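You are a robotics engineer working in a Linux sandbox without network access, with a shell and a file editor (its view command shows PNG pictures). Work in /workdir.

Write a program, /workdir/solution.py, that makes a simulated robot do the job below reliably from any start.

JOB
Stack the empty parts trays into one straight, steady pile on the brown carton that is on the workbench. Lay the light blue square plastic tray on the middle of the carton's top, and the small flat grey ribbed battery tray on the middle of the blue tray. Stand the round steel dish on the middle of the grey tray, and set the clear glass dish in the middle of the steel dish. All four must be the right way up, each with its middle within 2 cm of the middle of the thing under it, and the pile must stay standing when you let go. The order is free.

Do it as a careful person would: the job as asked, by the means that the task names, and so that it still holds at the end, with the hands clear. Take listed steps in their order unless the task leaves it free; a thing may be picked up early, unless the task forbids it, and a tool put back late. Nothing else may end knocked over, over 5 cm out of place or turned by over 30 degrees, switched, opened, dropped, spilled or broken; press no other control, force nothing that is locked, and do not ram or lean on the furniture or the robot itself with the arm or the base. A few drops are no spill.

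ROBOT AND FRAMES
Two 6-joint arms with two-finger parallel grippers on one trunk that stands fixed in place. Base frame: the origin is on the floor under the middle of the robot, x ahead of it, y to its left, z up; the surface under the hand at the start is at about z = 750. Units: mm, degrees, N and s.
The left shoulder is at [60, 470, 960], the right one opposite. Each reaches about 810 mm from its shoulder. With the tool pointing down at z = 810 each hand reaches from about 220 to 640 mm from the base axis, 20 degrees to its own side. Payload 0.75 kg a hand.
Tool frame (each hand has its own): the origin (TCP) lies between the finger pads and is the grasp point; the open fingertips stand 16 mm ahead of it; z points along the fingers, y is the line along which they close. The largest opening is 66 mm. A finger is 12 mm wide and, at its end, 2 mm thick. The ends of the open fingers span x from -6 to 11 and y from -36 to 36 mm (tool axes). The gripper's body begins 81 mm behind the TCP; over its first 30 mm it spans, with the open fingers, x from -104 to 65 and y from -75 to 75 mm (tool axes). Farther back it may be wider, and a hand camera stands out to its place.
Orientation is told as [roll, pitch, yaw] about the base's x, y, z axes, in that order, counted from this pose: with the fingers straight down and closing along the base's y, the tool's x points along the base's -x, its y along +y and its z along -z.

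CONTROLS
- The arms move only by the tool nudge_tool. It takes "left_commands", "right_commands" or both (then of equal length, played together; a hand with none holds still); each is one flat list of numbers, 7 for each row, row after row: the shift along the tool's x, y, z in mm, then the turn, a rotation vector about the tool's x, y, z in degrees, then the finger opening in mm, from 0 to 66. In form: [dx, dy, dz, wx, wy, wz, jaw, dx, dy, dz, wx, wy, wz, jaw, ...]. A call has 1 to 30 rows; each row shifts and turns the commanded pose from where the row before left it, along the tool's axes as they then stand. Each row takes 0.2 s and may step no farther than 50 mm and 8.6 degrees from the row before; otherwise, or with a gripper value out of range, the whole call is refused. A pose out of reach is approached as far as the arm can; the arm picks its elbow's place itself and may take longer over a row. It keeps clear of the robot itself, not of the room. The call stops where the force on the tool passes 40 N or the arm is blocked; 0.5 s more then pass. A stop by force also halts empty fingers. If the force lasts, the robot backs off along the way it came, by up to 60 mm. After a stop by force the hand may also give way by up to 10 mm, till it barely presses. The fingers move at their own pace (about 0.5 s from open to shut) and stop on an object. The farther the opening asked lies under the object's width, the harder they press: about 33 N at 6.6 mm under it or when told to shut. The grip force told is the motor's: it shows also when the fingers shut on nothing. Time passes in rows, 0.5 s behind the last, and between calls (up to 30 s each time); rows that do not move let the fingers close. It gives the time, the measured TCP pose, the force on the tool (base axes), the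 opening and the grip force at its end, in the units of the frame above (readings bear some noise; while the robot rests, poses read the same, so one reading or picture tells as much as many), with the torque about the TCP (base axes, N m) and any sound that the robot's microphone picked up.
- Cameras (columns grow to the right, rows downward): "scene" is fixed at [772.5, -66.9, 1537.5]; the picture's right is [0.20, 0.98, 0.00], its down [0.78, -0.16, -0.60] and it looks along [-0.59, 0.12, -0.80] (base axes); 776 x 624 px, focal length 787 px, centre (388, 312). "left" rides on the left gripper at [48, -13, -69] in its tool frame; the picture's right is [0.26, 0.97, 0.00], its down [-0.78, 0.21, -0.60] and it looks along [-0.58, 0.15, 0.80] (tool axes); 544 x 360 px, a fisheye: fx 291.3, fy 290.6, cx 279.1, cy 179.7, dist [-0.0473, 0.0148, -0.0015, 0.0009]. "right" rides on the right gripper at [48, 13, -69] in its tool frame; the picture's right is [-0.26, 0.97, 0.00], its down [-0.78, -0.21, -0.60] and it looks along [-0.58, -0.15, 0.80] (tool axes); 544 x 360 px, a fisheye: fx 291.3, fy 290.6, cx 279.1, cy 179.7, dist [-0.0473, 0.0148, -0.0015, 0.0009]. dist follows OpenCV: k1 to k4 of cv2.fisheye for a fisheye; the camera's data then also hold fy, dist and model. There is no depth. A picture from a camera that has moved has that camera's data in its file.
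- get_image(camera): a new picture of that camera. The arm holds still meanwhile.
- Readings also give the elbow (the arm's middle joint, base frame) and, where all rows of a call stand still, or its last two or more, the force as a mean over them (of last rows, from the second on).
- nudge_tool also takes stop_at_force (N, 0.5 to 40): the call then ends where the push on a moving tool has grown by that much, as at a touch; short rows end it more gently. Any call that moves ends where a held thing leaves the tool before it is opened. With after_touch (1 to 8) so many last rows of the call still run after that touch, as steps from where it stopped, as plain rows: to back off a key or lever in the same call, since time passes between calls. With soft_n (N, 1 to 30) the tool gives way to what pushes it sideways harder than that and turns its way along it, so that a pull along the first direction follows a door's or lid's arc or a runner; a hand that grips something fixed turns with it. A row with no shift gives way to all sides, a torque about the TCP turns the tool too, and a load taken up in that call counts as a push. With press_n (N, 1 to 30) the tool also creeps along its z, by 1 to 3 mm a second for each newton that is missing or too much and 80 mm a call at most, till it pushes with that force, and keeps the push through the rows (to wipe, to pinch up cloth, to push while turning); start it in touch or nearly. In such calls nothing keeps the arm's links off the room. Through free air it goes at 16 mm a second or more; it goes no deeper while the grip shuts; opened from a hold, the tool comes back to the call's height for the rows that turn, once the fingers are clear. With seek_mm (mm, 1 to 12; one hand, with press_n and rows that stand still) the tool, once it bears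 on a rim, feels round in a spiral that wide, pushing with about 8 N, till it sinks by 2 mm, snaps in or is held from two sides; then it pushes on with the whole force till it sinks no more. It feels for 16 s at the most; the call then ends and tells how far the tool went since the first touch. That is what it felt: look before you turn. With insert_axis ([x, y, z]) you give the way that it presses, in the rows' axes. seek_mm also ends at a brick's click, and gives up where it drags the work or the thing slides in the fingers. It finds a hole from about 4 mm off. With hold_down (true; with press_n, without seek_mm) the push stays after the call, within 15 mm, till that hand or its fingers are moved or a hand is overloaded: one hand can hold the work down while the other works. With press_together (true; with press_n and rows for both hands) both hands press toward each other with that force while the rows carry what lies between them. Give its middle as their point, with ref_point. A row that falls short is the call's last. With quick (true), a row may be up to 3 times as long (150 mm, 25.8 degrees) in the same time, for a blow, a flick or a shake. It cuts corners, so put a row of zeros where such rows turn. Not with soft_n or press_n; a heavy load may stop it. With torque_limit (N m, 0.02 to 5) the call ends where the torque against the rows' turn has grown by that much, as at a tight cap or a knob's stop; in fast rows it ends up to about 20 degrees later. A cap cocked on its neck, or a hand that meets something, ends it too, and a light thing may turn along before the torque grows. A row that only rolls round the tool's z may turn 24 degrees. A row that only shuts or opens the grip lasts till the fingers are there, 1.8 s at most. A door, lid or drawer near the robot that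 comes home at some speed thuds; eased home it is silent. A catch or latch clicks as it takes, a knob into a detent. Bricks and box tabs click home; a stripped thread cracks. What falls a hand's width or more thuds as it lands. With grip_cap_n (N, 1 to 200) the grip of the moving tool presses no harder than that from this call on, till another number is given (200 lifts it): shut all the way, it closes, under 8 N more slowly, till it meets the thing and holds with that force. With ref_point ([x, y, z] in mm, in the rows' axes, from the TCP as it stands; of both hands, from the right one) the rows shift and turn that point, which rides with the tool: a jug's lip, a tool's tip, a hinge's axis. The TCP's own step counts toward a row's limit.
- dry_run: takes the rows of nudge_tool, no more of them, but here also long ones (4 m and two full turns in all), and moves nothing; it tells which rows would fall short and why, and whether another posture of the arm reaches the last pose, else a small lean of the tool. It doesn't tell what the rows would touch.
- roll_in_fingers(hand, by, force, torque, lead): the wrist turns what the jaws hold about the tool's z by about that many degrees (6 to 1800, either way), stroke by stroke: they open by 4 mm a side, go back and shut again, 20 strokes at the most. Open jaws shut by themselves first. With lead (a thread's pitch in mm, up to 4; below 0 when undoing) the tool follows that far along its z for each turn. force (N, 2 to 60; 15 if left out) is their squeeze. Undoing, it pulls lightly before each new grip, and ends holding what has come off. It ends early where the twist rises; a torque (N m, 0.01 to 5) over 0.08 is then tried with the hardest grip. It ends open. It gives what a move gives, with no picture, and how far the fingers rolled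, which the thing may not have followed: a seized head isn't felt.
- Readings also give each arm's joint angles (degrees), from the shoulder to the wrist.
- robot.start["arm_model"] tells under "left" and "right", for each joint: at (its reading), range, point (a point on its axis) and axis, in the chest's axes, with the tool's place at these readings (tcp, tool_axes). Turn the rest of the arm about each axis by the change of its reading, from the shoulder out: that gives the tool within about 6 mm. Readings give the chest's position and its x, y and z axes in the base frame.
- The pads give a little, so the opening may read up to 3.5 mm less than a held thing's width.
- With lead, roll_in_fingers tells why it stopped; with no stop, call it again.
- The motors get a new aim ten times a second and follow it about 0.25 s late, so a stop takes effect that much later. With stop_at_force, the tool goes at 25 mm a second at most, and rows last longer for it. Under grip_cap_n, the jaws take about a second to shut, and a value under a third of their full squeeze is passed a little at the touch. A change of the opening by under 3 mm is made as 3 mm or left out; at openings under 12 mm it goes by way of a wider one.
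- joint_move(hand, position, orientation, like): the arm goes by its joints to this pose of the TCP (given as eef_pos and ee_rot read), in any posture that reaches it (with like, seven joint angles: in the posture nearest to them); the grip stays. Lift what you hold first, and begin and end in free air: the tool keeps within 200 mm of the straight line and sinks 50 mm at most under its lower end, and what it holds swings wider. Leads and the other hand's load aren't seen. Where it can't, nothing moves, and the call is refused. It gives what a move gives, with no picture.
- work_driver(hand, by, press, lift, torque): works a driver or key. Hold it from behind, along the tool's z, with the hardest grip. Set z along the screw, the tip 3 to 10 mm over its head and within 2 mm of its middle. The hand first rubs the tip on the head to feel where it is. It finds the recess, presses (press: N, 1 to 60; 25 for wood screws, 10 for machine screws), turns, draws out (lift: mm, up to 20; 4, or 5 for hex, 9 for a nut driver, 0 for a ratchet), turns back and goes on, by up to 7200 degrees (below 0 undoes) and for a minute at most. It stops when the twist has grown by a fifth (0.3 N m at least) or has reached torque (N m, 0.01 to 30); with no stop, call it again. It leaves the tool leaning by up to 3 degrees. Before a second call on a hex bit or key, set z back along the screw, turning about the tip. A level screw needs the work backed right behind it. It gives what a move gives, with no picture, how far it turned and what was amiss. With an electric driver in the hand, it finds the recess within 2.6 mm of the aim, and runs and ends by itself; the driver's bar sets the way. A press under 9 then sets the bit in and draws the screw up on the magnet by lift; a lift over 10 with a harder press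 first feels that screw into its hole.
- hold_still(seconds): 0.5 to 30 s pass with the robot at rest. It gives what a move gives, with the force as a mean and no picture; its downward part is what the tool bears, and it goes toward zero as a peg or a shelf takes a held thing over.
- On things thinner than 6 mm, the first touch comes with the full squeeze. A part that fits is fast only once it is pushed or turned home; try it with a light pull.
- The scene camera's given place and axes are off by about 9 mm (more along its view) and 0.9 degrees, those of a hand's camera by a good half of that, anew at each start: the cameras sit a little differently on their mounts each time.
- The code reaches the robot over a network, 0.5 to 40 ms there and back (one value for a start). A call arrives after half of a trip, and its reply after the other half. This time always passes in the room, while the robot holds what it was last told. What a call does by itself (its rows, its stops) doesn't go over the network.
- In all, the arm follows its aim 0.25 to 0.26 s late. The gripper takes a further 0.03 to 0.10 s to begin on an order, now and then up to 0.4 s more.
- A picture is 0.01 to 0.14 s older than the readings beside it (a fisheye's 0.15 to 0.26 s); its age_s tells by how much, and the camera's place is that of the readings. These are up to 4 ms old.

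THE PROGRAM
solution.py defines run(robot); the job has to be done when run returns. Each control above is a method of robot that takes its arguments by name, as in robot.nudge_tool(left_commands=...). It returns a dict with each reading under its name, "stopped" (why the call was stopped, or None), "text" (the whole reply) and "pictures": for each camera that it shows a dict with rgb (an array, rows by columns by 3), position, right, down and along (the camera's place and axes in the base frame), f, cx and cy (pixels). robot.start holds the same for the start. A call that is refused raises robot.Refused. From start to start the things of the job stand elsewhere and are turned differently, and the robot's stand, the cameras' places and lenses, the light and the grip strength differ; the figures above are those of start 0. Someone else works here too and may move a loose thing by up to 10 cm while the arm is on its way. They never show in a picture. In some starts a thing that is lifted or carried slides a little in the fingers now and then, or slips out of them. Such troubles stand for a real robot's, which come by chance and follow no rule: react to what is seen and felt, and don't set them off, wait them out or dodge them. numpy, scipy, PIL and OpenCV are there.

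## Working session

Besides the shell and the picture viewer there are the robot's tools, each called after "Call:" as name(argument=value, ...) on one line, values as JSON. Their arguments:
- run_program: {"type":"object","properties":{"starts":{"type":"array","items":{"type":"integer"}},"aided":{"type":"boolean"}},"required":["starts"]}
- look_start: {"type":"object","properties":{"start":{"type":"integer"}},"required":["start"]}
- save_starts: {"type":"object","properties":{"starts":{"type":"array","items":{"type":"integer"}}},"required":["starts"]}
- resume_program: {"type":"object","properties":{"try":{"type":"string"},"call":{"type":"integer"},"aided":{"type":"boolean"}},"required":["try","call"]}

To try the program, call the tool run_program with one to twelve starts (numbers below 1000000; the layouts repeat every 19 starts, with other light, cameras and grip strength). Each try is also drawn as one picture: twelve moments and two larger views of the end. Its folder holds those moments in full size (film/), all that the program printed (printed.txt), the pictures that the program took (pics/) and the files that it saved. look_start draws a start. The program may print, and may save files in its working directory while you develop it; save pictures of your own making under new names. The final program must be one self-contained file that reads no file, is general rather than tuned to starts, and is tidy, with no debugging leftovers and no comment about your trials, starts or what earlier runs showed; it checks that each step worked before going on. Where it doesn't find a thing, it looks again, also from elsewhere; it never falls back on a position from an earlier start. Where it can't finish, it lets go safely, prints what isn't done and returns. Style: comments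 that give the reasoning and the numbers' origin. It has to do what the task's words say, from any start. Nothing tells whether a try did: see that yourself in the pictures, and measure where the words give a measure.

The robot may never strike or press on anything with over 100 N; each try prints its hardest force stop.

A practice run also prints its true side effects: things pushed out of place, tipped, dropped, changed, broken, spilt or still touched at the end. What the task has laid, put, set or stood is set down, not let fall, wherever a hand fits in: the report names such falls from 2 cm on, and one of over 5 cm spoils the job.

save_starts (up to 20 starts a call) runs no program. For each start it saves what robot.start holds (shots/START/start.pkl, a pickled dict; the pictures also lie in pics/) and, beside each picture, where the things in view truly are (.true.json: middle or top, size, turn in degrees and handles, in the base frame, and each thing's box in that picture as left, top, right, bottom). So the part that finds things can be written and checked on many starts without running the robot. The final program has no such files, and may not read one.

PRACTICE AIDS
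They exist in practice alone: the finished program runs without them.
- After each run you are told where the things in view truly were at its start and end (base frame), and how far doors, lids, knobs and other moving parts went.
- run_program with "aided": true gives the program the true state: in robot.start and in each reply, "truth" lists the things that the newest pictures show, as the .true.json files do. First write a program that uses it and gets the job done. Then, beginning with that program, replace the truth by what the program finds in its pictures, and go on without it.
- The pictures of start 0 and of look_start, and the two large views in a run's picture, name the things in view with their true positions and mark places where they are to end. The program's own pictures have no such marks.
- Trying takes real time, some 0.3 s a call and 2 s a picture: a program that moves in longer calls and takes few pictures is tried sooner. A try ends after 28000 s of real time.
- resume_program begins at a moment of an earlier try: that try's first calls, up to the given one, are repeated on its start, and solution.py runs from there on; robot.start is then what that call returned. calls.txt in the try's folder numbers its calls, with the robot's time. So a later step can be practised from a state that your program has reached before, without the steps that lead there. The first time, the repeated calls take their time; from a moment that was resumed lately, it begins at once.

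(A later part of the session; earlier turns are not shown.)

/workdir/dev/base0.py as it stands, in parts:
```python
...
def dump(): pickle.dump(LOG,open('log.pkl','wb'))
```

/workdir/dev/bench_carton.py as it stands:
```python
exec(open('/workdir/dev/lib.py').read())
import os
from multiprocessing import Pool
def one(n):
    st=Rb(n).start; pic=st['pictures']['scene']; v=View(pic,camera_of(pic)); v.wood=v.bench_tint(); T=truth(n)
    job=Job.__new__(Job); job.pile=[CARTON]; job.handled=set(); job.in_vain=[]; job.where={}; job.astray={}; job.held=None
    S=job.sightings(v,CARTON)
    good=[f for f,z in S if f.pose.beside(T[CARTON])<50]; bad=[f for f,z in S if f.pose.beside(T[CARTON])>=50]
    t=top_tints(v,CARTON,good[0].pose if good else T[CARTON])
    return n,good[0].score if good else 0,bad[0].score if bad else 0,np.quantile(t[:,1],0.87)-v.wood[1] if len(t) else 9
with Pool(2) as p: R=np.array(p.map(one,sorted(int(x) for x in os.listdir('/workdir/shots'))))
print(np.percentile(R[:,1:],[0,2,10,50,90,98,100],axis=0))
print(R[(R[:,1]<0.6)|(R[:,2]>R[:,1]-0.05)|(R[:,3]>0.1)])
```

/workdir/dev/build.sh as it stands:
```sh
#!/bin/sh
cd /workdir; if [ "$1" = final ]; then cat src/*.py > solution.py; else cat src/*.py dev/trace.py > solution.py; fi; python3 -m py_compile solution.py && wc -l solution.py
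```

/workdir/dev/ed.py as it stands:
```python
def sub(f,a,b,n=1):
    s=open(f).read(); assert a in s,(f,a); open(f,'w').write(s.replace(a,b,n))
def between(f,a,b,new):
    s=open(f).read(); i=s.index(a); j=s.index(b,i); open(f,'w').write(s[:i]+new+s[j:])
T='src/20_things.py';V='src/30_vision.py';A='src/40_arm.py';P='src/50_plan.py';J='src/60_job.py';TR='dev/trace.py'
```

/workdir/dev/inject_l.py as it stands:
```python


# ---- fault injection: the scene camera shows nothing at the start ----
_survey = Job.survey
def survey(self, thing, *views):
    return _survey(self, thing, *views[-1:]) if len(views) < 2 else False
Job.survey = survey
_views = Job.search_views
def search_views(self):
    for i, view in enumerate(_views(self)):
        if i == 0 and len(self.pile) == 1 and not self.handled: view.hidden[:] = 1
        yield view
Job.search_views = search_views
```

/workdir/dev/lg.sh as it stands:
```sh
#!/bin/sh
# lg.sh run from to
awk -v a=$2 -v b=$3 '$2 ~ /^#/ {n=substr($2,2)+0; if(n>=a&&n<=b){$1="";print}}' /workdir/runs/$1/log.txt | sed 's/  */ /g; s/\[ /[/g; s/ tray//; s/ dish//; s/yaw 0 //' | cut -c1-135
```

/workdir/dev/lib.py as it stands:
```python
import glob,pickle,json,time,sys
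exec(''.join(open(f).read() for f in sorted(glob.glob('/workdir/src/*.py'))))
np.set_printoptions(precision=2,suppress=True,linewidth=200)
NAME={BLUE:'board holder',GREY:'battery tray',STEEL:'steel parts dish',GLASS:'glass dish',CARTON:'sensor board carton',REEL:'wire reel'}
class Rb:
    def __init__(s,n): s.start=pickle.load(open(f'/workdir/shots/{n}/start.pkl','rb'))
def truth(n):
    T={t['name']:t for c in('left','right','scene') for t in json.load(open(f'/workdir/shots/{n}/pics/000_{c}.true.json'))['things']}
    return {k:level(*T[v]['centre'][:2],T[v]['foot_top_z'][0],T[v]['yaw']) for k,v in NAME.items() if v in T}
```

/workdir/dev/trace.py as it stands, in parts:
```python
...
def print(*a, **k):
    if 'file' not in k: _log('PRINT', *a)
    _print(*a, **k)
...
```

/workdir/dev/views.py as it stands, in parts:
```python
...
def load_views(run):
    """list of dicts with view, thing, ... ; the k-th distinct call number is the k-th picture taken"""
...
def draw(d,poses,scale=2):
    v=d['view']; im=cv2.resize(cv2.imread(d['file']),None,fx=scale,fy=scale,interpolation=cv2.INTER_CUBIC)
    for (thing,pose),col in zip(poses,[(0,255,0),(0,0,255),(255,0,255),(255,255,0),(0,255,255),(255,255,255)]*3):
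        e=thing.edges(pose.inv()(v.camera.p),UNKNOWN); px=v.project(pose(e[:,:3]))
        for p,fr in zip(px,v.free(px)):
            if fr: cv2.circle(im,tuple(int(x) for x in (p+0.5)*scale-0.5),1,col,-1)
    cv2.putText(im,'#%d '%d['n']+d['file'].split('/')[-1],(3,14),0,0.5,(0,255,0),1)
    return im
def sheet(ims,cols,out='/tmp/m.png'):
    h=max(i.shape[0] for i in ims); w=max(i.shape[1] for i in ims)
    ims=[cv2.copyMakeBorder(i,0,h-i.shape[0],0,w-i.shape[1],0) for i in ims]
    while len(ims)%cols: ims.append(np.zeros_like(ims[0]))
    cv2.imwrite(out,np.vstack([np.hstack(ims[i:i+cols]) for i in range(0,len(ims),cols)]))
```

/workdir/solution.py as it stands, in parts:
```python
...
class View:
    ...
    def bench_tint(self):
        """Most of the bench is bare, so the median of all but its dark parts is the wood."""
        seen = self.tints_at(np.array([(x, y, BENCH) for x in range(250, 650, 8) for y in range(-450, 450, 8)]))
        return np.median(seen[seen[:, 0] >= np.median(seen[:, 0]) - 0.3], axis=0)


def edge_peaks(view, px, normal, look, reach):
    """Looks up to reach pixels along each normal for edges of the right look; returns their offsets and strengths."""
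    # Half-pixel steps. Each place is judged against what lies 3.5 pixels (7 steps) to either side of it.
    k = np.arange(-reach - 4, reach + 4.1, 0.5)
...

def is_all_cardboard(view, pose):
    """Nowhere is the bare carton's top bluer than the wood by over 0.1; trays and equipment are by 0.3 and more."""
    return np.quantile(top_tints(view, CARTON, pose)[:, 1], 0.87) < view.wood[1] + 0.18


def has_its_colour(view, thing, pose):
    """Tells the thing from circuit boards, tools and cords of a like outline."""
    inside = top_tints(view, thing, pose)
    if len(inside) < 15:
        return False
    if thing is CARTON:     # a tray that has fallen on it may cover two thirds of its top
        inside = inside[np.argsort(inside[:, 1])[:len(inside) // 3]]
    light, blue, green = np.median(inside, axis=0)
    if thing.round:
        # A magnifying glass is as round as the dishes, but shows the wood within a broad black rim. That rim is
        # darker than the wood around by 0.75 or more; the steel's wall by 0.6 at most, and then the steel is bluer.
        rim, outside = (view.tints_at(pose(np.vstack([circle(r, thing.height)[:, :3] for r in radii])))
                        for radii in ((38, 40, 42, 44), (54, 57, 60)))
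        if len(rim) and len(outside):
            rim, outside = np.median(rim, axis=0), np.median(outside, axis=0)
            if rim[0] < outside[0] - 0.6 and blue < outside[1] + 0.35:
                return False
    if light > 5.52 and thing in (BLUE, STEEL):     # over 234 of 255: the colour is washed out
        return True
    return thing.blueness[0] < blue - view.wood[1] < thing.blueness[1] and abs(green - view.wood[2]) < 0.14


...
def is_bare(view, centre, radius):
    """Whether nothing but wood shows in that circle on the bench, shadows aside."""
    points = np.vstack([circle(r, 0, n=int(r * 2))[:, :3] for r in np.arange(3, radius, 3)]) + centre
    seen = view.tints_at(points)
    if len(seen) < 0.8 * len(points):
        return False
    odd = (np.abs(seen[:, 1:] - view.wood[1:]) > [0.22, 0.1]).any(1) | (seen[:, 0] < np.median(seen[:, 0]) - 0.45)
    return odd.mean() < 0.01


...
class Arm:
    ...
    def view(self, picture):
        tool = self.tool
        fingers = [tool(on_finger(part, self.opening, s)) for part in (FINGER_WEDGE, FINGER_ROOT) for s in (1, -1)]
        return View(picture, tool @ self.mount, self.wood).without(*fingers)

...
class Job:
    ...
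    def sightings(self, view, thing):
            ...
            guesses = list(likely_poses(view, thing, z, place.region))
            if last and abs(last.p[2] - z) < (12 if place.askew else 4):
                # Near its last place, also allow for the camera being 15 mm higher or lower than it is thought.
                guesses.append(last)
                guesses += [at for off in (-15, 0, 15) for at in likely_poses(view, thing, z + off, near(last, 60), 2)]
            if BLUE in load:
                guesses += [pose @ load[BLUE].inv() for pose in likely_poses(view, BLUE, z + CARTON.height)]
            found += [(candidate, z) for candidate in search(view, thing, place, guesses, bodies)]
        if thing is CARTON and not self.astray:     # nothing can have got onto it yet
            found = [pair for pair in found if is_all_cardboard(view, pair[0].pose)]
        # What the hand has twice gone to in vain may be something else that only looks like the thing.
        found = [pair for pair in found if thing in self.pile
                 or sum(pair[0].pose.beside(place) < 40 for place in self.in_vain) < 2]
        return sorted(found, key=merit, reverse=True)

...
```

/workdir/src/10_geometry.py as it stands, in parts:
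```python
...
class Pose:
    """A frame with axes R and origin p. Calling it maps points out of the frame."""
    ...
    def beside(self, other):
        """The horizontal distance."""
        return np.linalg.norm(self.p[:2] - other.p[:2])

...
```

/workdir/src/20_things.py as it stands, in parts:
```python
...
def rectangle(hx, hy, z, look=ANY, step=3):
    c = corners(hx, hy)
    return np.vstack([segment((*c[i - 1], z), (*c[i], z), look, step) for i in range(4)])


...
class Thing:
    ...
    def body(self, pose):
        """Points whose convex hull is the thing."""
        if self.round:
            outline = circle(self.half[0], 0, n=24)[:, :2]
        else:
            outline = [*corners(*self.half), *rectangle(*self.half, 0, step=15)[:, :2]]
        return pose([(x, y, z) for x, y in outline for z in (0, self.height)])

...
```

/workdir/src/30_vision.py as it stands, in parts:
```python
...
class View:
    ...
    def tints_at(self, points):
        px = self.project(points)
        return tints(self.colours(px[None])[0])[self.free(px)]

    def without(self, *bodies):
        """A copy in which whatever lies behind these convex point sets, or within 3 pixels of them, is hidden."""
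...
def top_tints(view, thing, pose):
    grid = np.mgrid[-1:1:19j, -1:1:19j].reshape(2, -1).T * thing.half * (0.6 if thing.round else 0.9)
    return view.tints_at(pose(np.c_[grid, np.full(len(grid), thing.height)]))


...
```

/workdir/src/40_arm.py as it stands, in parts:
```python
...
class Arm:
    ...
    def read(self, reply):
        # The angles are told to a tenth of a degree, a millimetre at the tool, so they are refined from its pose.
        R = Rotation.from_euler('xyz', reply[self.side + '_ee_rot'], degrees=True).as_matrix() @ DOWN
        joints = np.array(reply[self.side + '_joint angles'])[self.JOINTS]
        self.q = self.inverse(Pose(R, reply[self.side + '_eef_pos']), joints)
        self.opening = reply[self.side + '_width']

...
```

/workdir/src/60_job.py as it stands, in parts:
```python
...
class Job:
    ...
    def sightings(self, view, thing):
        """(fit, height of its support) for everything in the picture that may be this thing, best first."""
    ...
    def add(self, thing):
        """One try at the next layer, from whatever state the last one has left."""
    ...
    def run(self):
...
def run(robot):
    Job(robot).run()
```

```bash
cd /workdir && cat > /tmp/v1.py <<'E'
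exec(open('/workdir/dev/views.py').read())
import sys
V=load_views(sys.argv[1]); ns=[int(x) for x in sys.argv[2:]]
ims=[]
for n in ns:
    d=next(d for d in V if d['n']==n); ims.append(draw(d,[],1))
sheet(ims,3)
E
python3 /tmp/v1.py 055_start204 6 22 24 26 28 38; sh dev/lg.sh 055_start221 0 70 | cut -c1-150
```

```text
 #3 find
 #4 sight carton
 #6 sight carton 0.83 0.95 z750 err [10.2 7.9 -0.7] yaw -2 tilt 3.4/0
 #8 sight carton 0.84 1.00 z750 err [6.2 12.2 -5. ] yaw -2 tilt 3.1/0 | 0.50 0.95 z750 err [-14.4 -6.8 -2.1] yaw 88 tilt 3.0/0
 #10 sight carton 0.85 0.98 z750 err [3.3 -0.3 0.3] yaw -1 tilt 0.6/0 | 0.53 0.93 z750 err [-15.5 -21.6 -6.4] yaw 89 tilt 1.1/0
 #10 find
 #12 sight blue
 #14 sight blue 0.59 0.57 z790 err [13.3 -3.3 0.3] yaw -1 tilt 1.8/0 | 0.46 1.00 z790 err [192.7 -477.6 3.6] yaw 3 tilt 6.0/0
 #16 sight blue 0.84 1.00 z790 err [5.4 -1.3 -0.1] yaw -2 tilt 0.4/0 | 0.61 1.00 z750 err [38.5 -7.7 -30.5] yaw 88 tilt 0.3/0
 #16 find
 #18 sight grey
 #20 sight grey 0.49 1.00 z750 err [360.7 -94.6 1.1] yaw 87 tilt 0.8/0 | 0.48 1.00 z750 err [368.9 -102.2 -3.9] yaw 87 tilt 1.1/0
 #22 sight grey 0.52 1.00 z750 err [354.4 -85.7 3.9] yaw -89 tilt 3.4/0 | 0.51 1.00 z750 err [366.3 -100.3 -3.6] yaw -90 tilt 2.8/0
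 #23 move [-0.4 -0.5 9.3 -1. -1.6 -0.2]
 #25 sight grey 0.41 1.00 z750 err [346.2 -87.5 17.4] yaw 1 tilt 5.3/0
 #27 sight grey 0.56 1.00 z750 err [355.2 -68.2 19. ] yaw 89 tilt 0.1/0 | 0.43 1.00 z750 err [341.5 -78.5 24. ] yaw -1 tilt 4.2/0
 #30 sight grey 0.35 1.00 z750 err [189.9 424.6 0.8] yaw 87 tilt 0.1/0
 #32 sight grey 0.82 1.00 z750 err [-2.6 -4.3 -5.4] yaw -2 tilt 0.2/0 | 0.56 1.00 z750 err [-3. -16.7 -6.2] yaw -3 tilt 11.1/0
 #35 sight grey 0.87 0.95 z750 err [-2. 10.5 -1.1] yaw -1 tilt 2.2/0 | 0.54 0.87 z750 err [-1.7 30.7 -0.3] yaw -1 tilt 1.3/0
 #35 find
 #37 sight steel
 #39 sight steel 0.41 1.00 z750 err [285.3 112.8 0.2] tilt 9.3/0 | 0.40 1.00 z750 err [277.8 120.1 4.9] yaw 0 tilt 9.4/0
 #41 sight steel 0.50 1.00 z750 err [272.2 129.2 1.1] tilt 6.4/0 | 0.48 1.00 z750 err [283.3 114.2 -5.9] yaw 0 tilt 5.3/0
 #43 sight steel 0.44 1.00 z750 err [314.6 494.9 -1.3] tilt 3.4/0 | 0.44 1.00 z750 err [306.1 498.1 2.6] yaw 0 tilt 2.5/0
 #45 sight steel 0.37 1.00 z750 err [293.4 110.2 -3.4] tilt 8.3/0 | 0.36 1.00 z750 err [298.5 104. -7.9] yaw 0 tilt 8.1/0
 #47 sight steel 0.38 0.83 z750 err [-37.7 206. -2.3] tilt 1.2/0 | 0.39 0.78 z750 err [-67.4 203.9 -4.3] yaw 0 tilt 0.3/0
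 #49 sight steel
 #51 sight steel 0.90 1.00 z750 err [-5. -13.6 -5. ] tilt 0.7/0 | 0.38 0.78 z750 err [278. 96.4 -0.4] yaw 0 tilt 2.1/0
 #54 sight steel 0.90 0.99 z750 err [0.1 2.3 1.5] tilt 0.9/0
 #54 find
 #56 sight glass
 #58 sight glass 0.65 1.00 z750 err [193.6 -571.4 6.7] tilt 0.4/0 | 0.65 1.00 z750 err [188. -559.9 12. ] yaw 0 tilt 0.2/0
 #61 sight glass 0.56 0.87 z750 err [222.5 -629. -2.9] tilt 0.1/0 | 0.36 0.59 z750 err [339.7 -649.4 6.4] yaw 0 tilt 0.1/0
 #63 sight glass 0.54 1.00 z750 err [212.6 -622.7 8.3] tilt 0.2/0 | 0.43 0.67 z750 err [232.8 -516. -1.4] yaw 0 tilt 0.1/0
 #65 move [-6.5 5.4 -4.7 0.7 0.5 0.2]
 #66 sight glass 0.91 1.00 z750 err [5.6 -2.1 0.3] tilt 0.3/0 | 0.48 1.00 z750 err [202.4 -505. -7.6] yaw 0 tilt 0.2/0
 #68 sight glass 0.85 1.00 z750 err [4.8 -0.7 0. ] tilt 0.4/0
 #68 PLAN blue left 3.6 g0 lean 5 [413. 4. 46. -38.] [511. 5. 62. -61.] goal [335.2 77.6 800. ] -0
 #68 inspect_pile
 #70 sight carton 0.83 0.98 z750 err [4.1 -2.3 0.9] yaw -1 tilt 0.4/0 | 0.53 0.93 z750 err [-15.3 -23.2 -3.5] yaw 89 tilt 0.7/0
 #70 PILE carto [332. 79. 750.] t0
```

View /tmp/m.png

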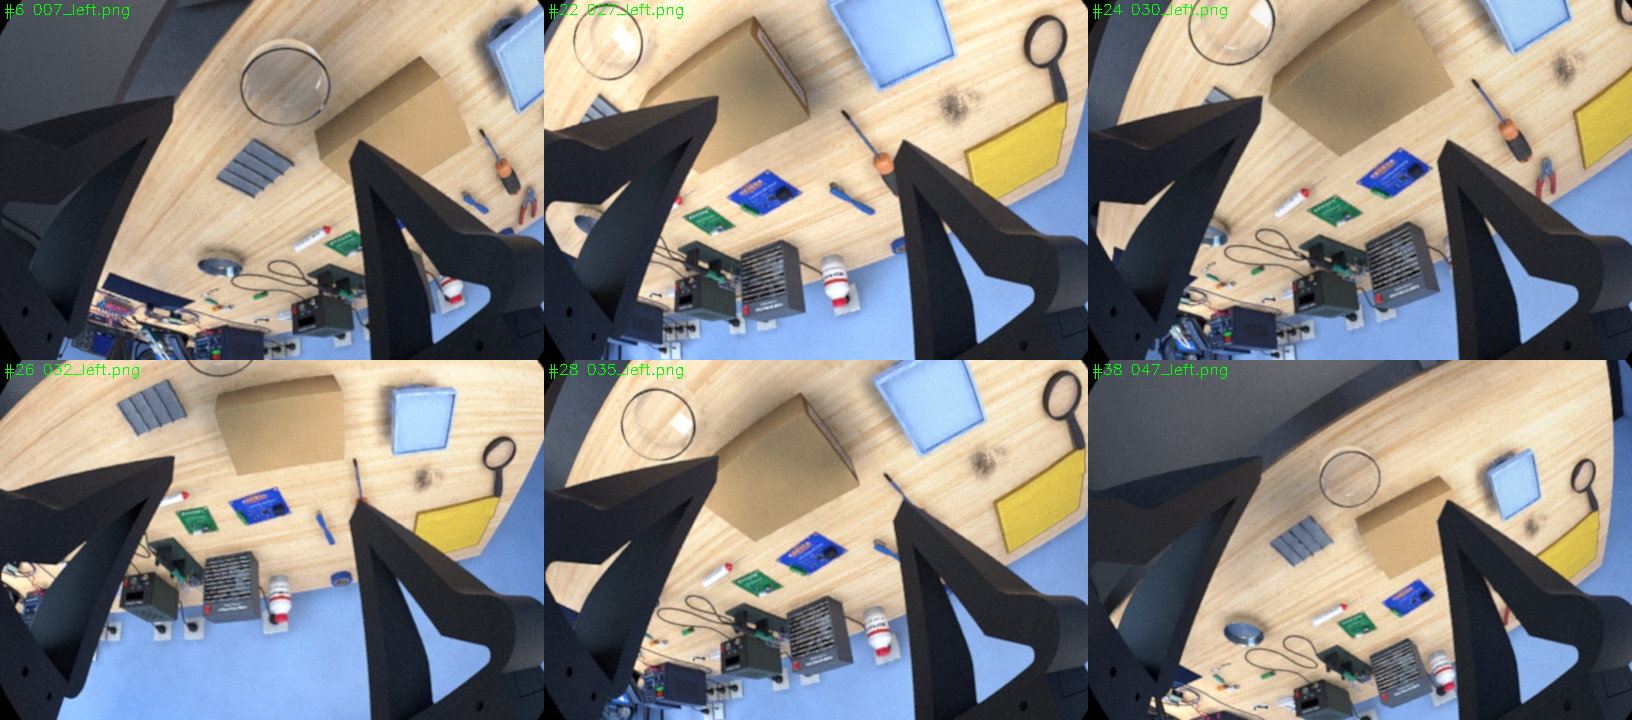

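```bash
cd /workdir && cat src/40_arm.py | sed -n 1,202p
```

```text
# ---------------------------------------------------------------------------------------------------------------------
# An arm

# Corners of one finger in the tool frame with the jaws shut, as measured in the hand camera's picture, and of the
# gripper's body and camera as the robot's description gives them.
TIP_NEAR, TIP_FAR, TIP_BACK = (8.5, 0, 15.3), (-1.4, 0, 15.3), (8.5, 1.7, 15.3)
BACK_EDGE, FAR_EDGE = (14.3, 14.8, -14), (-15.4, 3.9, -24)
FINGER_WEDGE = [TIP_NEAR, TIP_FAR, TIP_BACK, BACK_EDGE, FAR_EDGE, (18, 25, -34), (16, 2, -34), (-28, 6, -60)]
FINGER_ROOT = [(x, y, z) for x, z in ((22, -31), (29, -40), (28, -56), (0, -60)) for y in (1, 14, 27)]
HAND_BODY = ([(x, y, -81) for x in (-35, 35) for y in (-75, -40, 0, 40, 75)]
             + [(x, y, -81) for x in (-104, 65) for y in (-30, 30)] + [(48, 0, -60), (40, 0, -140)])

# Shoulder to wrist with the elbow still bent by 40 degrees. On a straighter arm the joints' friction alone reads as
# the 40 N that stop a move.
REACH = 578


def on_finger(points, opening, side):
    return (np.array(points, float) + [0, opening / 2, 0]) * [1, side, 1]


class Arm:
    """Keeps three things apart: the commanded pose, the joints as they are read (q), and the tool as it truly is."""

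    JOINTS = [0, 1, 3, 4, 5, 6]     # of the seven that are told, the third never moves
    # Aim minus reading at which each joint comes to rest after a move to smaller, and to larger, angles: friction,
    # and at the shoulder the arm's weight. These are measured means; each arm refines them as it moves.
    LAG = np.array([[-0.2, -1.8, -0.4, 0.05, -0.35, -0.3], [0.1, 0.65, 0.5, 0.35, 0.2, 0.1]])

    def __init__(self, robot, side):
        self.robot, self.side = robot, side
        self.sign = 1 if side == 'left' else -1
        model = robot.start['arm_model'][side]
        chest = Pose(np.transpose(robot.start['chest axes']), robot.start['chest position'])
        self.home = np.array(model['at'])[self.JOINTS]
        self.points = chest(np.array(model['point'])[self.JOINTS])
        self.axes = np.array(model['axis'])[self.JOINTS] @ chest.R.T
        self.axes /= np.linalg.norm(self.axes, axis=1, keepdims=True)
        self.home_tool = chest @ Pose(Rotation.from_matrix(np.transpose(model['tool_axes'])).as_matrix(), model['tcp'])
        self.shoulder = self.points[1]
        self.links = np.linalg.norm(np.diff([*self.points[[1, 2, 4]], self.home_tool.p], axis=0), axis=1)
        self.lag = self.LAG.copy()
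        # True minus read angles: some degrees, most of it in the wrist, yet only about 6 mm at the fingertips.
        self.bias = np.zeros(6)
        J = self.forward(self.home)[1]
        self.bias_cov = np.linalg.inv(np.diag(np.array([1.5, 1.5, 1.5, 3, 2, 3.5]) ** -2) + J[:3].T @ J[:3] / 6 ** 2)
        self.read(robot.start)
        self.command = self.forward(self.q)[0]
        self.jaw = 66
        self.mount = self.find_mount(robot.start['pictures'][side])
        self.wood = np.zeros(3)
        self.wood = self.view(robot.start['pictures'][side]).bench_tint()

    def forward(self, q):
        """The tool's pose at these joint angles, and its Jacobian."""
        so_far, points, axes = Pose(np.eye(3), np.zeros(3)), [], []
        for point, axis, angle in zip(self.points, self.axes, q - self.home):
            points.append(so_far(point))
            axes.append(so_far.R @ axis)
            R = turn(axis * angle)
            so_far = so_far @ Pose(R, point - R @ point)
        tool = so_far @ self.home_tool
        return tool, np.hstack([np.radians(np.cross(axes, tool.p - points)), axes]).T

    def inverse(self, pose, q):
        """The joint angles for the pose, in the posture of q."""
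        for _ in range(40):
            tool, J = self.forward(q)
            error = pose.minus(tool)
            if np.abs(error).max() < 0.01:
                break
            step = np.linalg.solve(J.T @ J + 0.01 * np.eye(6), J.T @ error)
            q = q + step * min(1, 15 / np.abs(step).max())
        return q

    def wrist(self, tool):
        """The wrist's centre as seen from the shoulder."""
        return tool.p - self.links[2] * tool.R[:, 2] - self.shoulder

    def azimuth(self, point):
        return np.degrees(np.arctan2(*(point - self.shoulder)[1::-1]))

    def posture(self, tool):
        """Distance from shoulder to wrist, and the forearm's roll, the wrist's bend and the hand's spin."""
        wrist = self.wrist(tool)
        distance = np.linalg.norm(wrist)
        upper, fore, _ = self.links
        droop = np.arccos(np.clip((fore ** 2 + distance ** 2 - upper ** 2) / (2 * fore * distance), -1, 1))
        forearm = Rotation.from_euler('ZY', [np.arctan2(wrist[1], wrist[0]), droop - np.arcsin(wrist[2] / distance)])
        hand = Rotation.from_matrix(tool.R[:, ::-1] * [1, 1, -1])
        return (distance, *(forearm.inv() * hand).as_euler('XYX', degrees=True))

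    def within_reach(self, tool, reach):
        wrist = self.wrist(tool)
        return tool.moved(wrist * min(0, reach / np.linalg.norm(wrist) - 1))

    def read(self, reply):
        # The angles are told to a tenth of a degree, a millimetre at the tool, so they are refined from its pose.
        R = Rotation.from_euler('xyz', reply[self.side + '_ee_rot'], degrees=True).as_matrix() @ DOWN
        joints = np.array(reply[self.side + '_joint angles'])[self.JOINTS]
        self.q = self.inverse(Pose(R, reply[self.side + '_eef_pos']), joints)
        self.opening = reply[self.side + '_width']

    @property
    def tool(self):
        return self.forward(self.q + self.bias)[0]

    def send(self, pose, jaw=None, speed=120, rest=1):
        """Takes the commanded pose straight to pose, in rows of 0.2 s and at most 6 degrees, then rests some rows."""
        self.jaw = self.jaw if jaw is None else jaw
        shift, spin = pose.p - self.command.p, turn_of(self.command.R.T @ pose.R)
        n = int(max(1, np.ceil(np.linalg.norm(shift) / (0.2 * speed)), np.ceil(np.linalg.norm(spin) / 6)))
        rows = [[*(self.command.R @ turn(spin * i / n)).T @ shift / n, *spin / n, self.jaw] for i in range(n)]
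        rows += [[0] * 6 + [self.jaw]] * rest
        for i in range(0, len(rows), 30):
            flat = [float(v) for row in rows[i:i + 30] for v in row]
            reply = self.robot.nudge_tool(**{self.side + '_commands': flat})
            self.read(reply)
            if reply['stopped']:
                self.command = self.forward(self.q)[0]
                raise Trouble(f"the {self.side} arm's move ended early ({reply['stopped']})")
        self.command = pose

    def move(self, pose, jaw=None, speed=120, within=None, touching=False):
        """Brings the true tool to pose, correcting up to four times if it has to come within some mm of it.

        Each joint is aimed beyond its goal by its lag for the way it has to go. If it fell short, its aim is moved
        on by what is missing; if it is nearly there (about 0.5 mm at the tool), it is left alone. A move that may
        end in a touch says nothing about the lag, and its push is kept.
        """
        pose = self.within_reach(pose, REACH + 10)
        goal = self.inverse(pose, self.q + self.bias) - self.bias
        aim, joints, way = self.inverse(self.command, self.q), np.arange(6), np.full(6, -1)
        for _ in range(5 if within else 1):
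            start, error, before = self.q, goal - self.q, way
            way = (error > 0).astype(int)
            fresh = np.where(way == before, aim + error, goal + self.lag[way, joints])
            aim = np.where(np.abs(error) > [0.04, 0.05, 0.08, 0.15, 0.15, 0.3], fresh, aim)
            self.send(self.forward(aim)[0], jaw, speed)
            if not touching:
                # Only joints that really ran are learnt from. The bounds keep an unforeseen touch from being
                # taken for friction, and the aim from winding up against it.
                lag = np.clip(aim - self.q, self.LAG[way, joints] - 0.9, self.LAG[way, joints] + 0.9)
                self.lag[way, joints] += 0.5 * (lag - self.lag[way, joints]) * (np.abs(self.q - start) > 0.8)
                aim = self.q + np.clip(aim - self.q, self.LAG[0] - 1.3, self.LAG[1] + 1.3)
                self.command = self.forward(aim)[0]
            if within and np.linalg.norm(self.tool.p - pose.p) < within:
                break

    def set_jaw(self, jaw):
        """Waits a second, since the fingers may begin 0.5 s late and need 0.5 s."""
        self.send(self.command, jaw, rest=4)

    def relax(self):
        """Takes the spring load out of the joints by commanding the very pose that they have."""
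        self.send(self.forward(self.q)[0], speed=40)

    def unwind(self):
        """Turns the last joint to the middle of its range of 175 degrees either way."""
        self.send(self.forward(self.inverse(self.command, self.q) * [1, 1, 1, 1, 1, 0])[0])

    def view(self, picture):
        tool = self.tool
        fingers = [tool(on_finger(part, self.opening, s)) for part in (FINGER_WEDGE, FINGER_ROOT) for s in (1, -1)]
        return View(picture, tool @ self.mount, self.wood).without(*fingers)

    def look(self):
        return self.view(self.robot.get_image(camera=self.side)['pictures'][self.side])

    def find_mount(self, picture):
        """The camera's true pose in the tool frame, from where the open fingers show in its picture.

        The told place is off by about 5 mm along each axis, so the fits begin out to three times that.
        """
        lines = (TIP_BACK, BACK_EDGE), (TIP_NEAR, TIP_FAR), (TIP_FAR, FAR_EDGE)
        edges = np.vstack([segment(*on_finger(line, self.opening, s), step=1.5) for line in lines for s in (1, -1)])
        told = self.tool.inv() @ camera_of(picture)
        view, belief = View(picture, told), believe(level(0, 0, 0), (9, 9, 9, 0.4, 0.4, 0.4))
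        fits = [fit(view, lambda eye: edges, 0.3, belief, level(*start), (24, 12, 6, 3, 2))
                for start in itertools.product((-15, -5, 5, 15), repeat=3)]
        return max(fits, key=lambda found: found.score).pose.inv() @ told

    def learn_level(self, view, found, z, yaw=None):
        """Corrects the bias by a thing that is known to stand level at height z (and turned by yaw, if given).

        This is a Kalman step; a measurement that is far off is trusted less. Returns the thing's corrected pose.
        """
        tool, J = self.forward(self.q + self.bias)
        n = 3 if yaw is None else 4
        H = np.vstack([J[2] + np.radians(np.cross(J[3:].T, found.pose.p - tool.p))[:, 2], J[3:]])[:n]
        error = level(*found.pose.p[:2], z, found.pose.yaw if yaw is None else yaw).minus(found.pose)[2:2 + n]
        cov = self.bias_cov + 0.15 ** 2 * np.eye(6)     # the bias drifts with posture and load
        noise = (np.linalg.inv(found.weight)[2:, 2:] + np.diag([1.5, 0.5, 0.5, 1.5]) ** 2)[:n, :n]
        noise *= max(1, error @ np.linalg.solve(H @ cov @ H.T + noise, error) / 12)
        gain = cov @ H.T @ np.linalg.inv(H @ cov @ H.T + noise)
        self.bias = self.bias + gain @ error
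        self.bias_cov = cov - gain @ H @ cov
        view.camera = self.tool @ self.mount
        pose = self.tool @ tool.inv() @ found.pose
        return level(*pose.p[:2], z, pose.yaw)
```

```bash
cd /workdir && sh dev/lg.sh 055_start221 71 150 | cut -c1-150 | grep -v "^ #[0-9]* hold+" | head -120
```

```text
 #72 sight blue 0.85 1.00 z790 err [4.4 -1.8 -0.9] yaw -2 tilt 0.5/0 | 0.62 1.00 z750 err [37.6 -9.7 -31.1] yaw 88 tilt 0.4/0
 #72 PLAN blue left 3.6 g0 lean 5 [413. 4. 46. -38.] [512. 5. 62. -61.] goal [335.7 76.4 800. ] -0
 #72 pick
 #75 track blue 0.90 0.71 s0 [1.4 1.6 1.5 0.4 0.1 -0. ] err [6.5 -0.4 1.5] yaw -2 tilt 0.4/0 sp0.4
 #77 track blue 0.88 0.67 s0 [-0.1 -0.1 0.7 0.2 0. 0.1] err [7.3 -1.3 0.7] yaw -2 tilt 0.2/0 sp0.4
 #78 move touch [-1.5 0. 1.4 -0.2 0.5 0.2]
 #79 jaw 0 3.0 28.9 bias [-0.9 -0.1 -0.1 2.9 -1.6 -1.1]
 #80 move [-1.6 1. -5. 0.3 0.3 0. ]
 #81 hold blue 0.88 0.50 s1 [2. 0. 0.9 0.7 -0.2 -0. ] err [7.1 -1.8 -0. ] yaw -1 tilt 1.1/1 sp0.5
 #81 vantage [37.5 65. 50. ]
 #82 move [-1.1 1.6 -1. 0.1 -0.1 -0. ]
 #84 hold blue 0.91 0.50 s1 [2. 0.1 0.6 0.5 -0.1 -0. ] err [7.6 -1.2 -0. ] yaw -1 tilt 0.2/0 sp0.4
 #84 track carton 0.48 0.28 s1 [5.2 1.9 0.5 -0.1 -0. 0.2] err [8.9 -0.7 0.5] yaw -1 tilt 0.1/0 sp1.6
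 #86 sight carton 0.82 1.00 z750 err [0.9 -18.7 -13.1] yaw 1 tilt 0.8/0 | 0.53 0.90 z750 err [73. 346. -4.] yaw -1 tilt 6.4/0
 #86 vantage [65. 37.5 50. ]
 #88 hold blue 0.89 0.50 s1 [2. 0.1 0.2 0.1 -0. -0. ] err [7.9 -1.4 0.3] yaw -1 tilt 0.4/1 sp0.4
 #88 track carton 0.21 0.23 s1 [5.9 -1.2 0.3 0.1 0. -0.7] err [6.9 -20.3 0.3] yaw -0 tilt 0.1/0 sp2.6
 #90 sight carton 0.82 1.00 z750 err [0.9 -18.8 -13.2] yaw 1 tilt 0.8/0 | 0.55 1.00 z750 err [-32.1 -15.9 -16.6] yaw -2 tilt 3.3/0
 #90 vantage [0. 0. 50.]
 #92 hold blue 0.86 0.50 s1 [2.1 0. 0. -0.2 -0.1 -0.1] err [7.7 -2. 0.3] yaw -1 tilt 0.2/1 sp0.5
 #92 track carton 0.31 0.33 s4 [6.6 10.2 0.1 -0.3 0.1 -1.7] err [7.6 -8.8 0.1] yaw -1 tilt 0.3/0 sp1.1
 #94 sight carton 0.82 1.00 z750 err [0.9 -18.7 -13.2] yaw 1 tilt 0.8/0 | 0.55 1.00 z750 err [-32.1 -15.8 -16.7] yaw -2 tilt 3.3/0
 #94 vantage [0. -50. 50.]
 #96 hold blue 0.89 0.50 s1 [2.1 0. -0.3 -0.4 -0.1 -0.1] err [8.1 -1.9 -0.8] yaw -2 tilt 0.1/1 sp0.5
 #96 track carton 0.39 0.14 s2 [8.4 -1. -0.1 -0. 0.1 -1.2] err [9.4 -20. -0.1] yaw -1 tilt 0.1/0 sp2.4
 #98 sight carton 0.82 1.00 z750 err [1.1 -19.1 -12.9] yaw 1 tilt 0.8/0 | 0.55 1.00 z750 err [-32.2 -15.8 -16.7] yaw -2 tilt 3.3/0
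 #98 vantage [-43.3 25. 50. ]
 #100 hold blue 0.90 0.50 s1 [2.2 -0. -0.3 -0.4 -0.2 -0.1] err [7.5 -1.4 -0.3] yaw -1 tilt 0.5/1 sp0.5
 #100 track carton 0.28 0.27 s1 [5.3 -1.4 0.1 0. -0. -0.3] err [6.5 -20.8 0.1] tilt 0.1/0 sp2.0
 #102 sight carton 0.82 1.00 z750 err [1. -18.8 -13.1] yaw 1 tilt 0.8/0 | 0.55 1.00 z750 err [-32. -16. -16.5] yaw -2 tilt 3.3/0
 #102 PRINT Trouble: the blue does not go down onto its seat.
 #102 set_aside
 #104 hold blue 0.90 0.50 s1 [2.3 -0.2 -0.5 -0.6 -0.2 -0.1] err [7.4 -1.3 0.7] yaw -2 tilt 0.7/1 sp0.5
 #104 lower
 #105 move touch [1.1 -1.4 2.7 -1. -0.2 0.3]
 #106 hold blue 0.91 0.49 s1 [2.2 0.3 1.7 1.5 -0.1 0. ] err [7.4 -1.1 1.1] yaw -2 tilt 1.2/1 sp0.4
 #106 let_go
 #108 jaw 13.0 13.2 0.4 bias [-0.9 -0.1 -0.1 2.9 -1.6 -1.1]
 #109 PLAN blue left 3.5 g0 lean 5 [357. -6. 42. 64.] [459. -3. 53. 29.] goal [333. 59.9 800. ] 2
 #109 inspect_pile
 #111 move [-2.3 6. -6.6 1.3 -0.1 -0.1]
 #112 sight carton 0.85 0.99 z750 err [4.4 -4.6 -0.7] yaw -1 tilt 0.1/0 | 0.54 0.88 z750 err [-14.1 -25.7 -7.3] yaw 89 tilt 0.8/0
 #112 PILE carto [332. 79. 750.] t0
 #114 sight blue 0.85 1.00 z790 err [7.7 -2.1 -0.5] yaw -1 tilt 0.5/0 | 0.62 1.00 z750 err [42.3 -9.2 -31.6] yaw 89 tilt 0.3/0
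 #114 PLAN blue left 3.8 g0 lean 5 [355. -7. 42. 65.] [448. -3. 51. 33.] goal [337.6 74.6 800. ] 0
 #114 pick
 #117 track blue 0.84 0.72 s0 [0.3 -0.9 0.5 -0.4 -0.5 0.2] err [8.5 -2.7 0.5] yaw -1 tilt 0.7/0 sp0.4
 #121 track blue 0.82 0.70 s0 [0.1 0.1 0.1 -0.4 -0.4 -0. ] err [8.3 -2.7 0.1] yaw -1 tilt 0.6/0 sp0.4
 #122 move touch [1.5 -2. 1. -0.4 -0.3 0. ]
 #123 jaw 0 3.0 28.0 bias [-1. 0. -0.3 2.7 -1.4 -0.4]
 #125 hold blue 0.85 0.55 s3 [-0.7 1.8 -3.6 -0.6 2.6 -0.1] err [7.5 -3.4 0.8] yaw -1 tilt 3.3/3 sp0.4
 #125 vantage [21.7 -12.5 50. ]
 #126 move [-0.4 -1.8 -0.9 -0.4 0.4 -0.1]
 #128 hold blue 0.67 0.50 s2 [-0.4 2.2 0.4 -1.2 -0.6 0.1] err [7.2 -2.5 4. ] yaw -1 tilt 3.0/0 sp0.5
 #128 hold* blue 0.74 0.50 s1 [-0.6 2.1 0.9 -2.5 -0.3 -0.1] err [7.1 -2.5 4.5] yaw -1 tilt 3.2/0 sp0.7
 #128 track carton 0.75 0.33 s0 [2.2 2.3 -0.1 -0. 0. 0.2] err [7.8 -2.1 -0.1] yaw -1 tilt 0.0/0 sp0.9
 #128 line_up
 #129 move [3.4 0.3 1. 0. -0.8 0.4]
 #130 hold blue 0.85 0.55 s4 [-0.5 -0. -3.9 0.8 3.4 -0.2] err [7.3 -2.6 1.7] yaw -2 tilt 2.7/3 sp0.4
 #130 track carton 0.75 0.36 s0 [-0.4 -0.3 -0.1 0.1 -0.1 0.1] err [7.4 -2.5 -0.1] yaw -1 tilt 0.1/0 sp0.9
 #132 STOPPED stopped in row 4 (left hand): the held thing left the tool; the commanded pose is now the measured one
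 #132 PRINT Trouble: the left arm's move ended early (stopped in row 4 (left hand): the held thing left the tool; the commanded pose is
 #132 find
 #135 sight blue 0.83 1.00 z782 err [-3. -12.7 -17.6] tilt 1.3/0 | 0.70 1.00 z800 err [13.4 -43.4 3.3] yaw -4 tilt 5.4/0
 #137 sight blue 0.82 1.00 z800 err [7.4 -4.8 -1.4] yaw -2 tilt 0.5/0 | 0.59 1.00 z764 err [9.1 -18.9 -31.9] yaw 88 tilt 1.6/0
 #137 PLAN blue left 4.0 g0 lean 5 [449. -3. 51. 33.] [447. -3. 51. 33.] goal [339.4 76.6 800. ] 0
 #137 inspect_pile
 #139 sight carton 0.84 0.86 z750 err [6. -2.8 -0.8] yaw -1 tilt 0.2/0 | 0.70 0.86 z750 err [8.9 -18.9 -19.3] tilt 4.5/0
 #139 PILE carto [332. 79. 750.] t0
 #141 sight blue 0.83 1.00 z800 err [7.8 -4.6 -1. ] yaw -1 tilt 0.6/0 | 0.61 1.00 z764 err [8.6 -19.3 -33.1] yaw 88 tilt 1.1/0
 #141 PLAN blue left 4.0 g0 lean 5 [450. -3. 51. 33.] [448. -3. 51. 33.] goal [338.5 75.7 800. ] 0
 #141 pick
 #144 track blue 0.90 0.74 s0 [0.5 1.2 0.6 -0. -0.1 -0.1] err [8.4 -3.4 -0.4] yaw -1 tilt 0.1/0 sp0.4
 #149 track blue 0.88 0.69 s0 [-0.3 -0.3 0.4 -0.3 -0.2 -0.1] err [8. -3.7 0. ] yaw -1 tilt 0.3/0 sp0.4
 #150 move touch [2.4 -1.6 1.9 -0.6 -0.2 0.3]
```

```bash
cd /workdir && cat > dev/cartring.py <<'E'
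exec(open('/workdir/dev/views.py').read())
import os
from multiprocessing import Pool
def one(run):
    out=[]
    try: V=load_views(run)
    except Exception as e: return out
    T=truth(int(run.split('start')[1])%19)[CARTON]
    seen=set(); k=0
    for i,d in enumerate(V):
        if d['kind']!='sight':
            if run[:3] not in ('051','053','055'): break
            continue
        if d['file'] in seen: continue
        seen.add(d['file']); k+=1
        if run[:3] not in ('051','053','055') and (d['thing'] is not CARTON or k>3): continue
        if run=='055_start204' and k>45: break
        job=Job.__new__(Job); job.pile=[CARTON]; job.handled=set(); job.in_vain=[]; job.where={}; job.astray={}; job.held=None
        v=d['view']; S=job.sightings(v,CARTON); got=[]
        for f,z in S:
            if f.score<0.47 or any(f.pose.beside(g)<30 for g in got): continue
            got.append(f.pose); dist=f.pose.beside(T)
            if dist<50 and len(got)==1 or dist>110: out.append((run,i,d['n'],d['side'],dist<50,f.score,f.seen,f.pose.R,f.pose.p))
    return out
runs=[r for r in sorted(os.listdir('/workdir/runs')) if r[:3]>='025' and r[:3] not in('041','042') and os.path.exists(f'/workdir/runs/{r}/views.pkl')]
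with Pool(2) as p: R=sum(p.map(one,runs,1),[])
pickle.dump(R,open('/tmp/cr.pkl','wb'))
print(len(R),sum(r[4] for r in R))
E
time timeout 570 python3 dev/cartring.py
```

```text
277 215
real	7m58.754s
user	14m28.154s
sys	0m37.279s
```

```bash
cd /workdir && cat > dev/cartring2.py <<'E'
exec(open('/workdir/dev/views.py').read())
R=pickle.load(open('/tmp/cr.pkl','rb')); cache={}
rows=[]
for run,i,n,side,true,score,seen,Rm,p in R:
    if run not in cache: cache={run:load_views(run)}
    v=cache[run][i]['view']; pose=Pose(Rm,p)
    top=top_tints(v,CARTON,pose)
    ring=np.vstack([rectangle(55+m,75+m,z,step=5)[:,:3] for m in (15,25) for z in (0,50)])
    out=v.without(CARTON.body(pose)).tints_at(pose(ring))
    d=np.median(top,0)-np.median(out,0)
    # wood only
    w=out[(np.abs(out[:,1:]-v.wood[1:])<[0.22,0.1]).all(1)]
    dw=np.median(top,0)-np.median(w,0) if len(w)>5 else np.full(3,np.nan)
    rows.append((run,n,side,true,score,p,d,dw,np.median(top,0)-v.wood))
pickle.dump(rows,open('/tmp/cr2.pkl','wb'))
T=np.array([np.r_[r[6][:2],r[7][:2],r[8][:2],r[6][0]+r[6][1],r[7][0]+r[7][1]] for r in rows if r[3]])
for q in (0,1,5,50,95,99,100): print(q,np.nanpercentile(T,q,axis=0))
for r in sorted([r for r in rows if r[3]],key=lambda r:-r[6][0]-r[6][1])[:8]: print('T',r[0],r[1],r[2],'%.2f'%r[4],r[6][:2],r[7][:2],r[8][:2])
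for r in rows:
    if not r[3] and r[4]>0.5: print('F',r[0],r[1],r[2],'%.2f'%r[4],r[5].round(),r[6][:2],r[7][:2],r[8][:2])
E
python3 dev/cartring2.py
```

```text
0 [-0.45 -0.36 -0.48 -0.37 -0.59 -0.35 -0.57 -0.63]
1 [-0.42 -0.3  -0.42 -0.29 -0.59 -0.32 -0.54 -0.54]
5 [-0.4  -0.25 -0.41 -0.24 -0.5  -0.25 -0.5  -0.52]
50 [-0.2  -0.16 -0.21 -0.16 -0.2  -0.18 -0.4  -0.42]
95 [-0.08 -0.05 -0.12 -0.05 -0.04 -0.08 -0.27 -0.29]
99 [-0.06 -0.03 -0.06 -0.03  0.02 -0.05 -0.21 -0.22]
100 [-0.05 -0.01 -0.06 -0.01  0.07 -0.03 -0.21 -0.21]
T 055_start221 86 scene 0.82 [-0.05 -0.16] [-0.06 -0.15] [-0.15 -0.2 ]
T 055_start221 98 scene 0.82 [-0.06 -0.15] [-0.06 -0.15] [-0.15 -0.2 ]
T 055_start221 102 scene 0.82 [-0.06 -0.15] [-0.07 -0.15] [-0.15 -0.2 ]
T 055_start221 94 scene 0.82 [-0.06 -0.15] [-0.06 -0.15] [-0.15 -0.2 ]
T 055_start221 90 scene 0.82 [-0.06 -0.15] [-0.06 -0.15] [-0.15 -0.2 ]
T 035_start221 3 scene 0.83 [-0.07 -0.16] [-0.08 -0.15] [-0.17 -0.19]
T 036_start221 3 scene 0.83 [-0.07 -0.16] [-0.08 -0.15] [-0.17 -0.19]
T 036_start240 3 scene 0.85 [-0.09 -0.15] [-0.1  -0.15] [-0.15 -0.19]
F 051_start251 25 scene 0.60 [661.  -5. 748.] [ 0.55 -0.43] [-0.04 -0.01] [-0.01 -0.04]
F 051_start251 143 scene 0.59 [661.  -5. 747.] [ 0.57 -0.43] [-0.04 -0.01] [-0.02 -0.03]
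F 051_start251 214 right 0.50 [687.  87. 760.] [ 0.58 -0.19] [ 0.15 -0.  ] [-0.08 -0.02]
F 051_start251 230 right 0.51 [ 505. -520.  750.] [ 0.59 -0.29] [ 0.12 -0.01] [ 0.01 -0.03]
F 051_start262 225 left 0.51 [305.  82. 734.] [ 0.31 -0.04] [ 0.08 -0.02] [-0.1  -0.04]
F 051_start274 190 left 0.53 [273. 170. 747.] [ 0.23 -0.11] [ 0.06 -0.03] [-0.19 -0.05]
F 051_start274 216 left 0.55 [273. 417. 751.] [ 0.65 -0.19] [-0.05 -0.07] [0.04 0.03]
F 051_start274 223 right 0.51 [ 288. -447.  749.] [ 0.59 -0.24] [ 0.   -0.01] [0.08 0.06]
F 053_start330 3 scene 0.52 [ 684. -176.  751.] [-0.84  0.36] [-0.26  0.06] [-0.5   0.07]
F 053_start330 22 scene 0.53 [ 670. -168.  765.] [-0.78  0.35] [-0.31  0.07] [-0.48  0.07]
F 053_start330 26 right 0.53 [683. -94. 748.] [ 0.65 -0.34] [-0.01 -0.  ] [-0.11 -0.07]
F 053_start330 29 left 0.50 [286.  46. 753.] [ 0.31 -0.05] [-0.06  0.01] [-0.1  -0.04]
F 055_start204 6 left 0.58 [270. 100. 765.] [ 0.23 -0.01] [-0.09  0.03] [-0.19  0.01]
F 055_start204 10 left 0.60 [259. 104. 775.] [ 0.31 -0.02] [-0.08  0.03] [-0.17  0.  ]
F 055_start204 34 left 0.51 [221.  62. 745.] [ 0.34 -0.11] [-0.   -0.05] [ 0.03 -0.01]
F 055_start204 64 right 0.51 [ 615. -388.  748.] [-0.05 -0.03] [-0.06 -0.02] [-0.09 -0.02]
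F 055_start204 74 left 0.61 [221.  57. 735.] [ 0.3  -0.09] [ 0.02 -0.02] [ 0.   -0.01]
F 055_start204 102 left 0.60 [224.  71. 741.] [ 0.33 -0.1 ] [ 0.   -0.02] [-0.08 -0.01]
F 055_start221 27 right 0.57 [ 669. -142.  742.] [ 0.73 -0.37] [-0.05  0.01] [-0.18  0.  ]
F 055_start221 86 scene 0.53 [405. 422. 746.] [ 0.49 -0.42] [ 0.06 -0.01] [0.06 0.01]
F 055_start221 94 scene 0.53 [404. 427. 744.] [ 0.5 -0.4] [ 0.08 -0.  ] [0.06 0.02]
F 055_start330 15 right 0.54 [ 363. -520.  750.] [ 0.13 -0.01] [0.09 0.04] [-0.07 -0.04]
```

```bash
cd /workdir && cat > /tmp/e12.py <<'E'
exec(open('dev/ed.py').read())
between(V,'def is_all_cardboard','def has_its_colour','''def is_bare_carton(view, pose):
    """Tells the carton from trays, from equipment, and from wood on which grain and shadows draw a like outline.

    No part of its top is bluer than the wood by over 0.1, where trays and equipment are by 0.3 and more. It is
    darker and browner than the wood beside it, by 0.2 or more taken together.
    """
    top = top_tints(view, CARTON, pose)
    ring = np.vstack([rectangle(*np.add(CARTON.half, gap), z)[:, :3] for gap in (15, 25) for z in (0, CARTON.height)])
    beside = view.without(CARTON.body(pose)).tints_at(pose(ring))
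    wood = beside[view.is_wood(beside)]
    return (len(wood) > 10 and np.quantile(top[:, 1], 0.87) < view.wood[1] + 0.18
            and (np.median(top, axis=0) - np.median(wood, axis=0))[:2].sum() < -0.12)


''')
sub(V,'''        return np.median(seen[seen[:, 0] >= np.median(seen[:, 0]) - 0.3], axis=0)
''','''        return np.median(seen[seen[:, 0] >= np.median(seen[:, 0]) - 0.3], axis=0)

    def is_wood(self, seen):
        """Which of these tints have the wood's hue, in light or in shade."""
        return (np.abs(seen[:, 1:] - self.wood[1:]) <= [0.22, 0.1]).all(1)
''')
sub(V,'''    odd = (np.abs(seen[:, 1:] - view.wood[1:]) > [0.22, 0.1]).any(1) | (seen[:, 0] < np.median(seen[:, 0]) - 0.45)
''','''    odd = ~view.is_wood(seen) | (seen[:, 0] < np.median(seen[:, 0]) - 0.45)
''')
sub(J,'''        if thing is CARTON and not self.astray:     # nothing can have got onto it yet
            found = [pair for pair in found if is_all_cardboard(view, pair[0].pose)]
''','''        if thing is CARTON and not self.astray and not self.searches[thing]:    # nothing can have got onto it yet
            found = [pair for pair in found if is_bare_carton(view, pair[0].pose)]
''')
E
python3 /tmp/e12.py && sh dev/build.sh final && awk 'length>120{print FILENAME": "FNR}' solution.py
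sed -i 's/job.held=None$/job.held=None; job.searches={CARTON:0}/' dev/bench_carton.py; python3 dev/bench_carton.py
cat > /tmp/cr3.py <<'E'
exec(open('/workdir/dev/views.py').read())
R=pickle.load(open('/tmp/cr.pkl','rb')); cache={}; c={}
for run,i,n,side,true,score,seen,Rm,p in R:
    if run not in cache: cache={run:load_views(run)}
    ok=bool(is_bare_carton(cache[run][i]['view'],Pose(Rm,p))); c[true,ok]=c.get((true,ok),0)+1
    if ok!=true: print(run,n,side,true,round(score,2),p.round())
print(c)
E
python3 /tmp/cr3.py
```

```text
1513 solution.py
[[ 0.    0.   -0.32]
 [ 0.    0.   -0.26]
 [ 0.78  0.   -0.22]
 [ 0.86  0.   -0.16]
 [ 0.9   0.   -0.04]
 [ 0.91  0.39  0.1 ]
 [ 0.92  0.46  0.39]]
[[213.     0.     0.     0.33]
 [215.     0.     0.    -0.03]
 [218.     0.     0.     0.39]
 [247.     0.52   0.     0.06]
 [253.     0.     0.    -0.12]
 [265.     0.     0.    -0.11]
 [270.     0.     0.    -0.19]
 [277.     0.     0.     0.23]]
051_start274 167 left False 0.48 [269. 246. 759.]
053_start330 3 scene False 0.52 [ 684. -176.  751.]
053_start330 4 scene False 0.47 [ 689. -171.  751.]
053_start330 10 scene False 0.49 [ 685. -190.  753.]
053_start330 18 left False 0.48 [ 659. -257.  752.]
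053_start330 22 scene False 0.48 [ 689. -195.  750.]
053_start330 22 scene False 0.53 [ 670. -168.  765.]
053_start330 36 scene False 0.49 [ 685. -191.  752.]
{(np.True_, True): 215, (np.False_, False): 54, (np.False_, True): 8}
```

```bash
cd /workdir && sh dev/build.sh && cat dev/inject_l.py >> solution.py && python3 -m py_compile solution.py
```

```text
1606 solution.py
```

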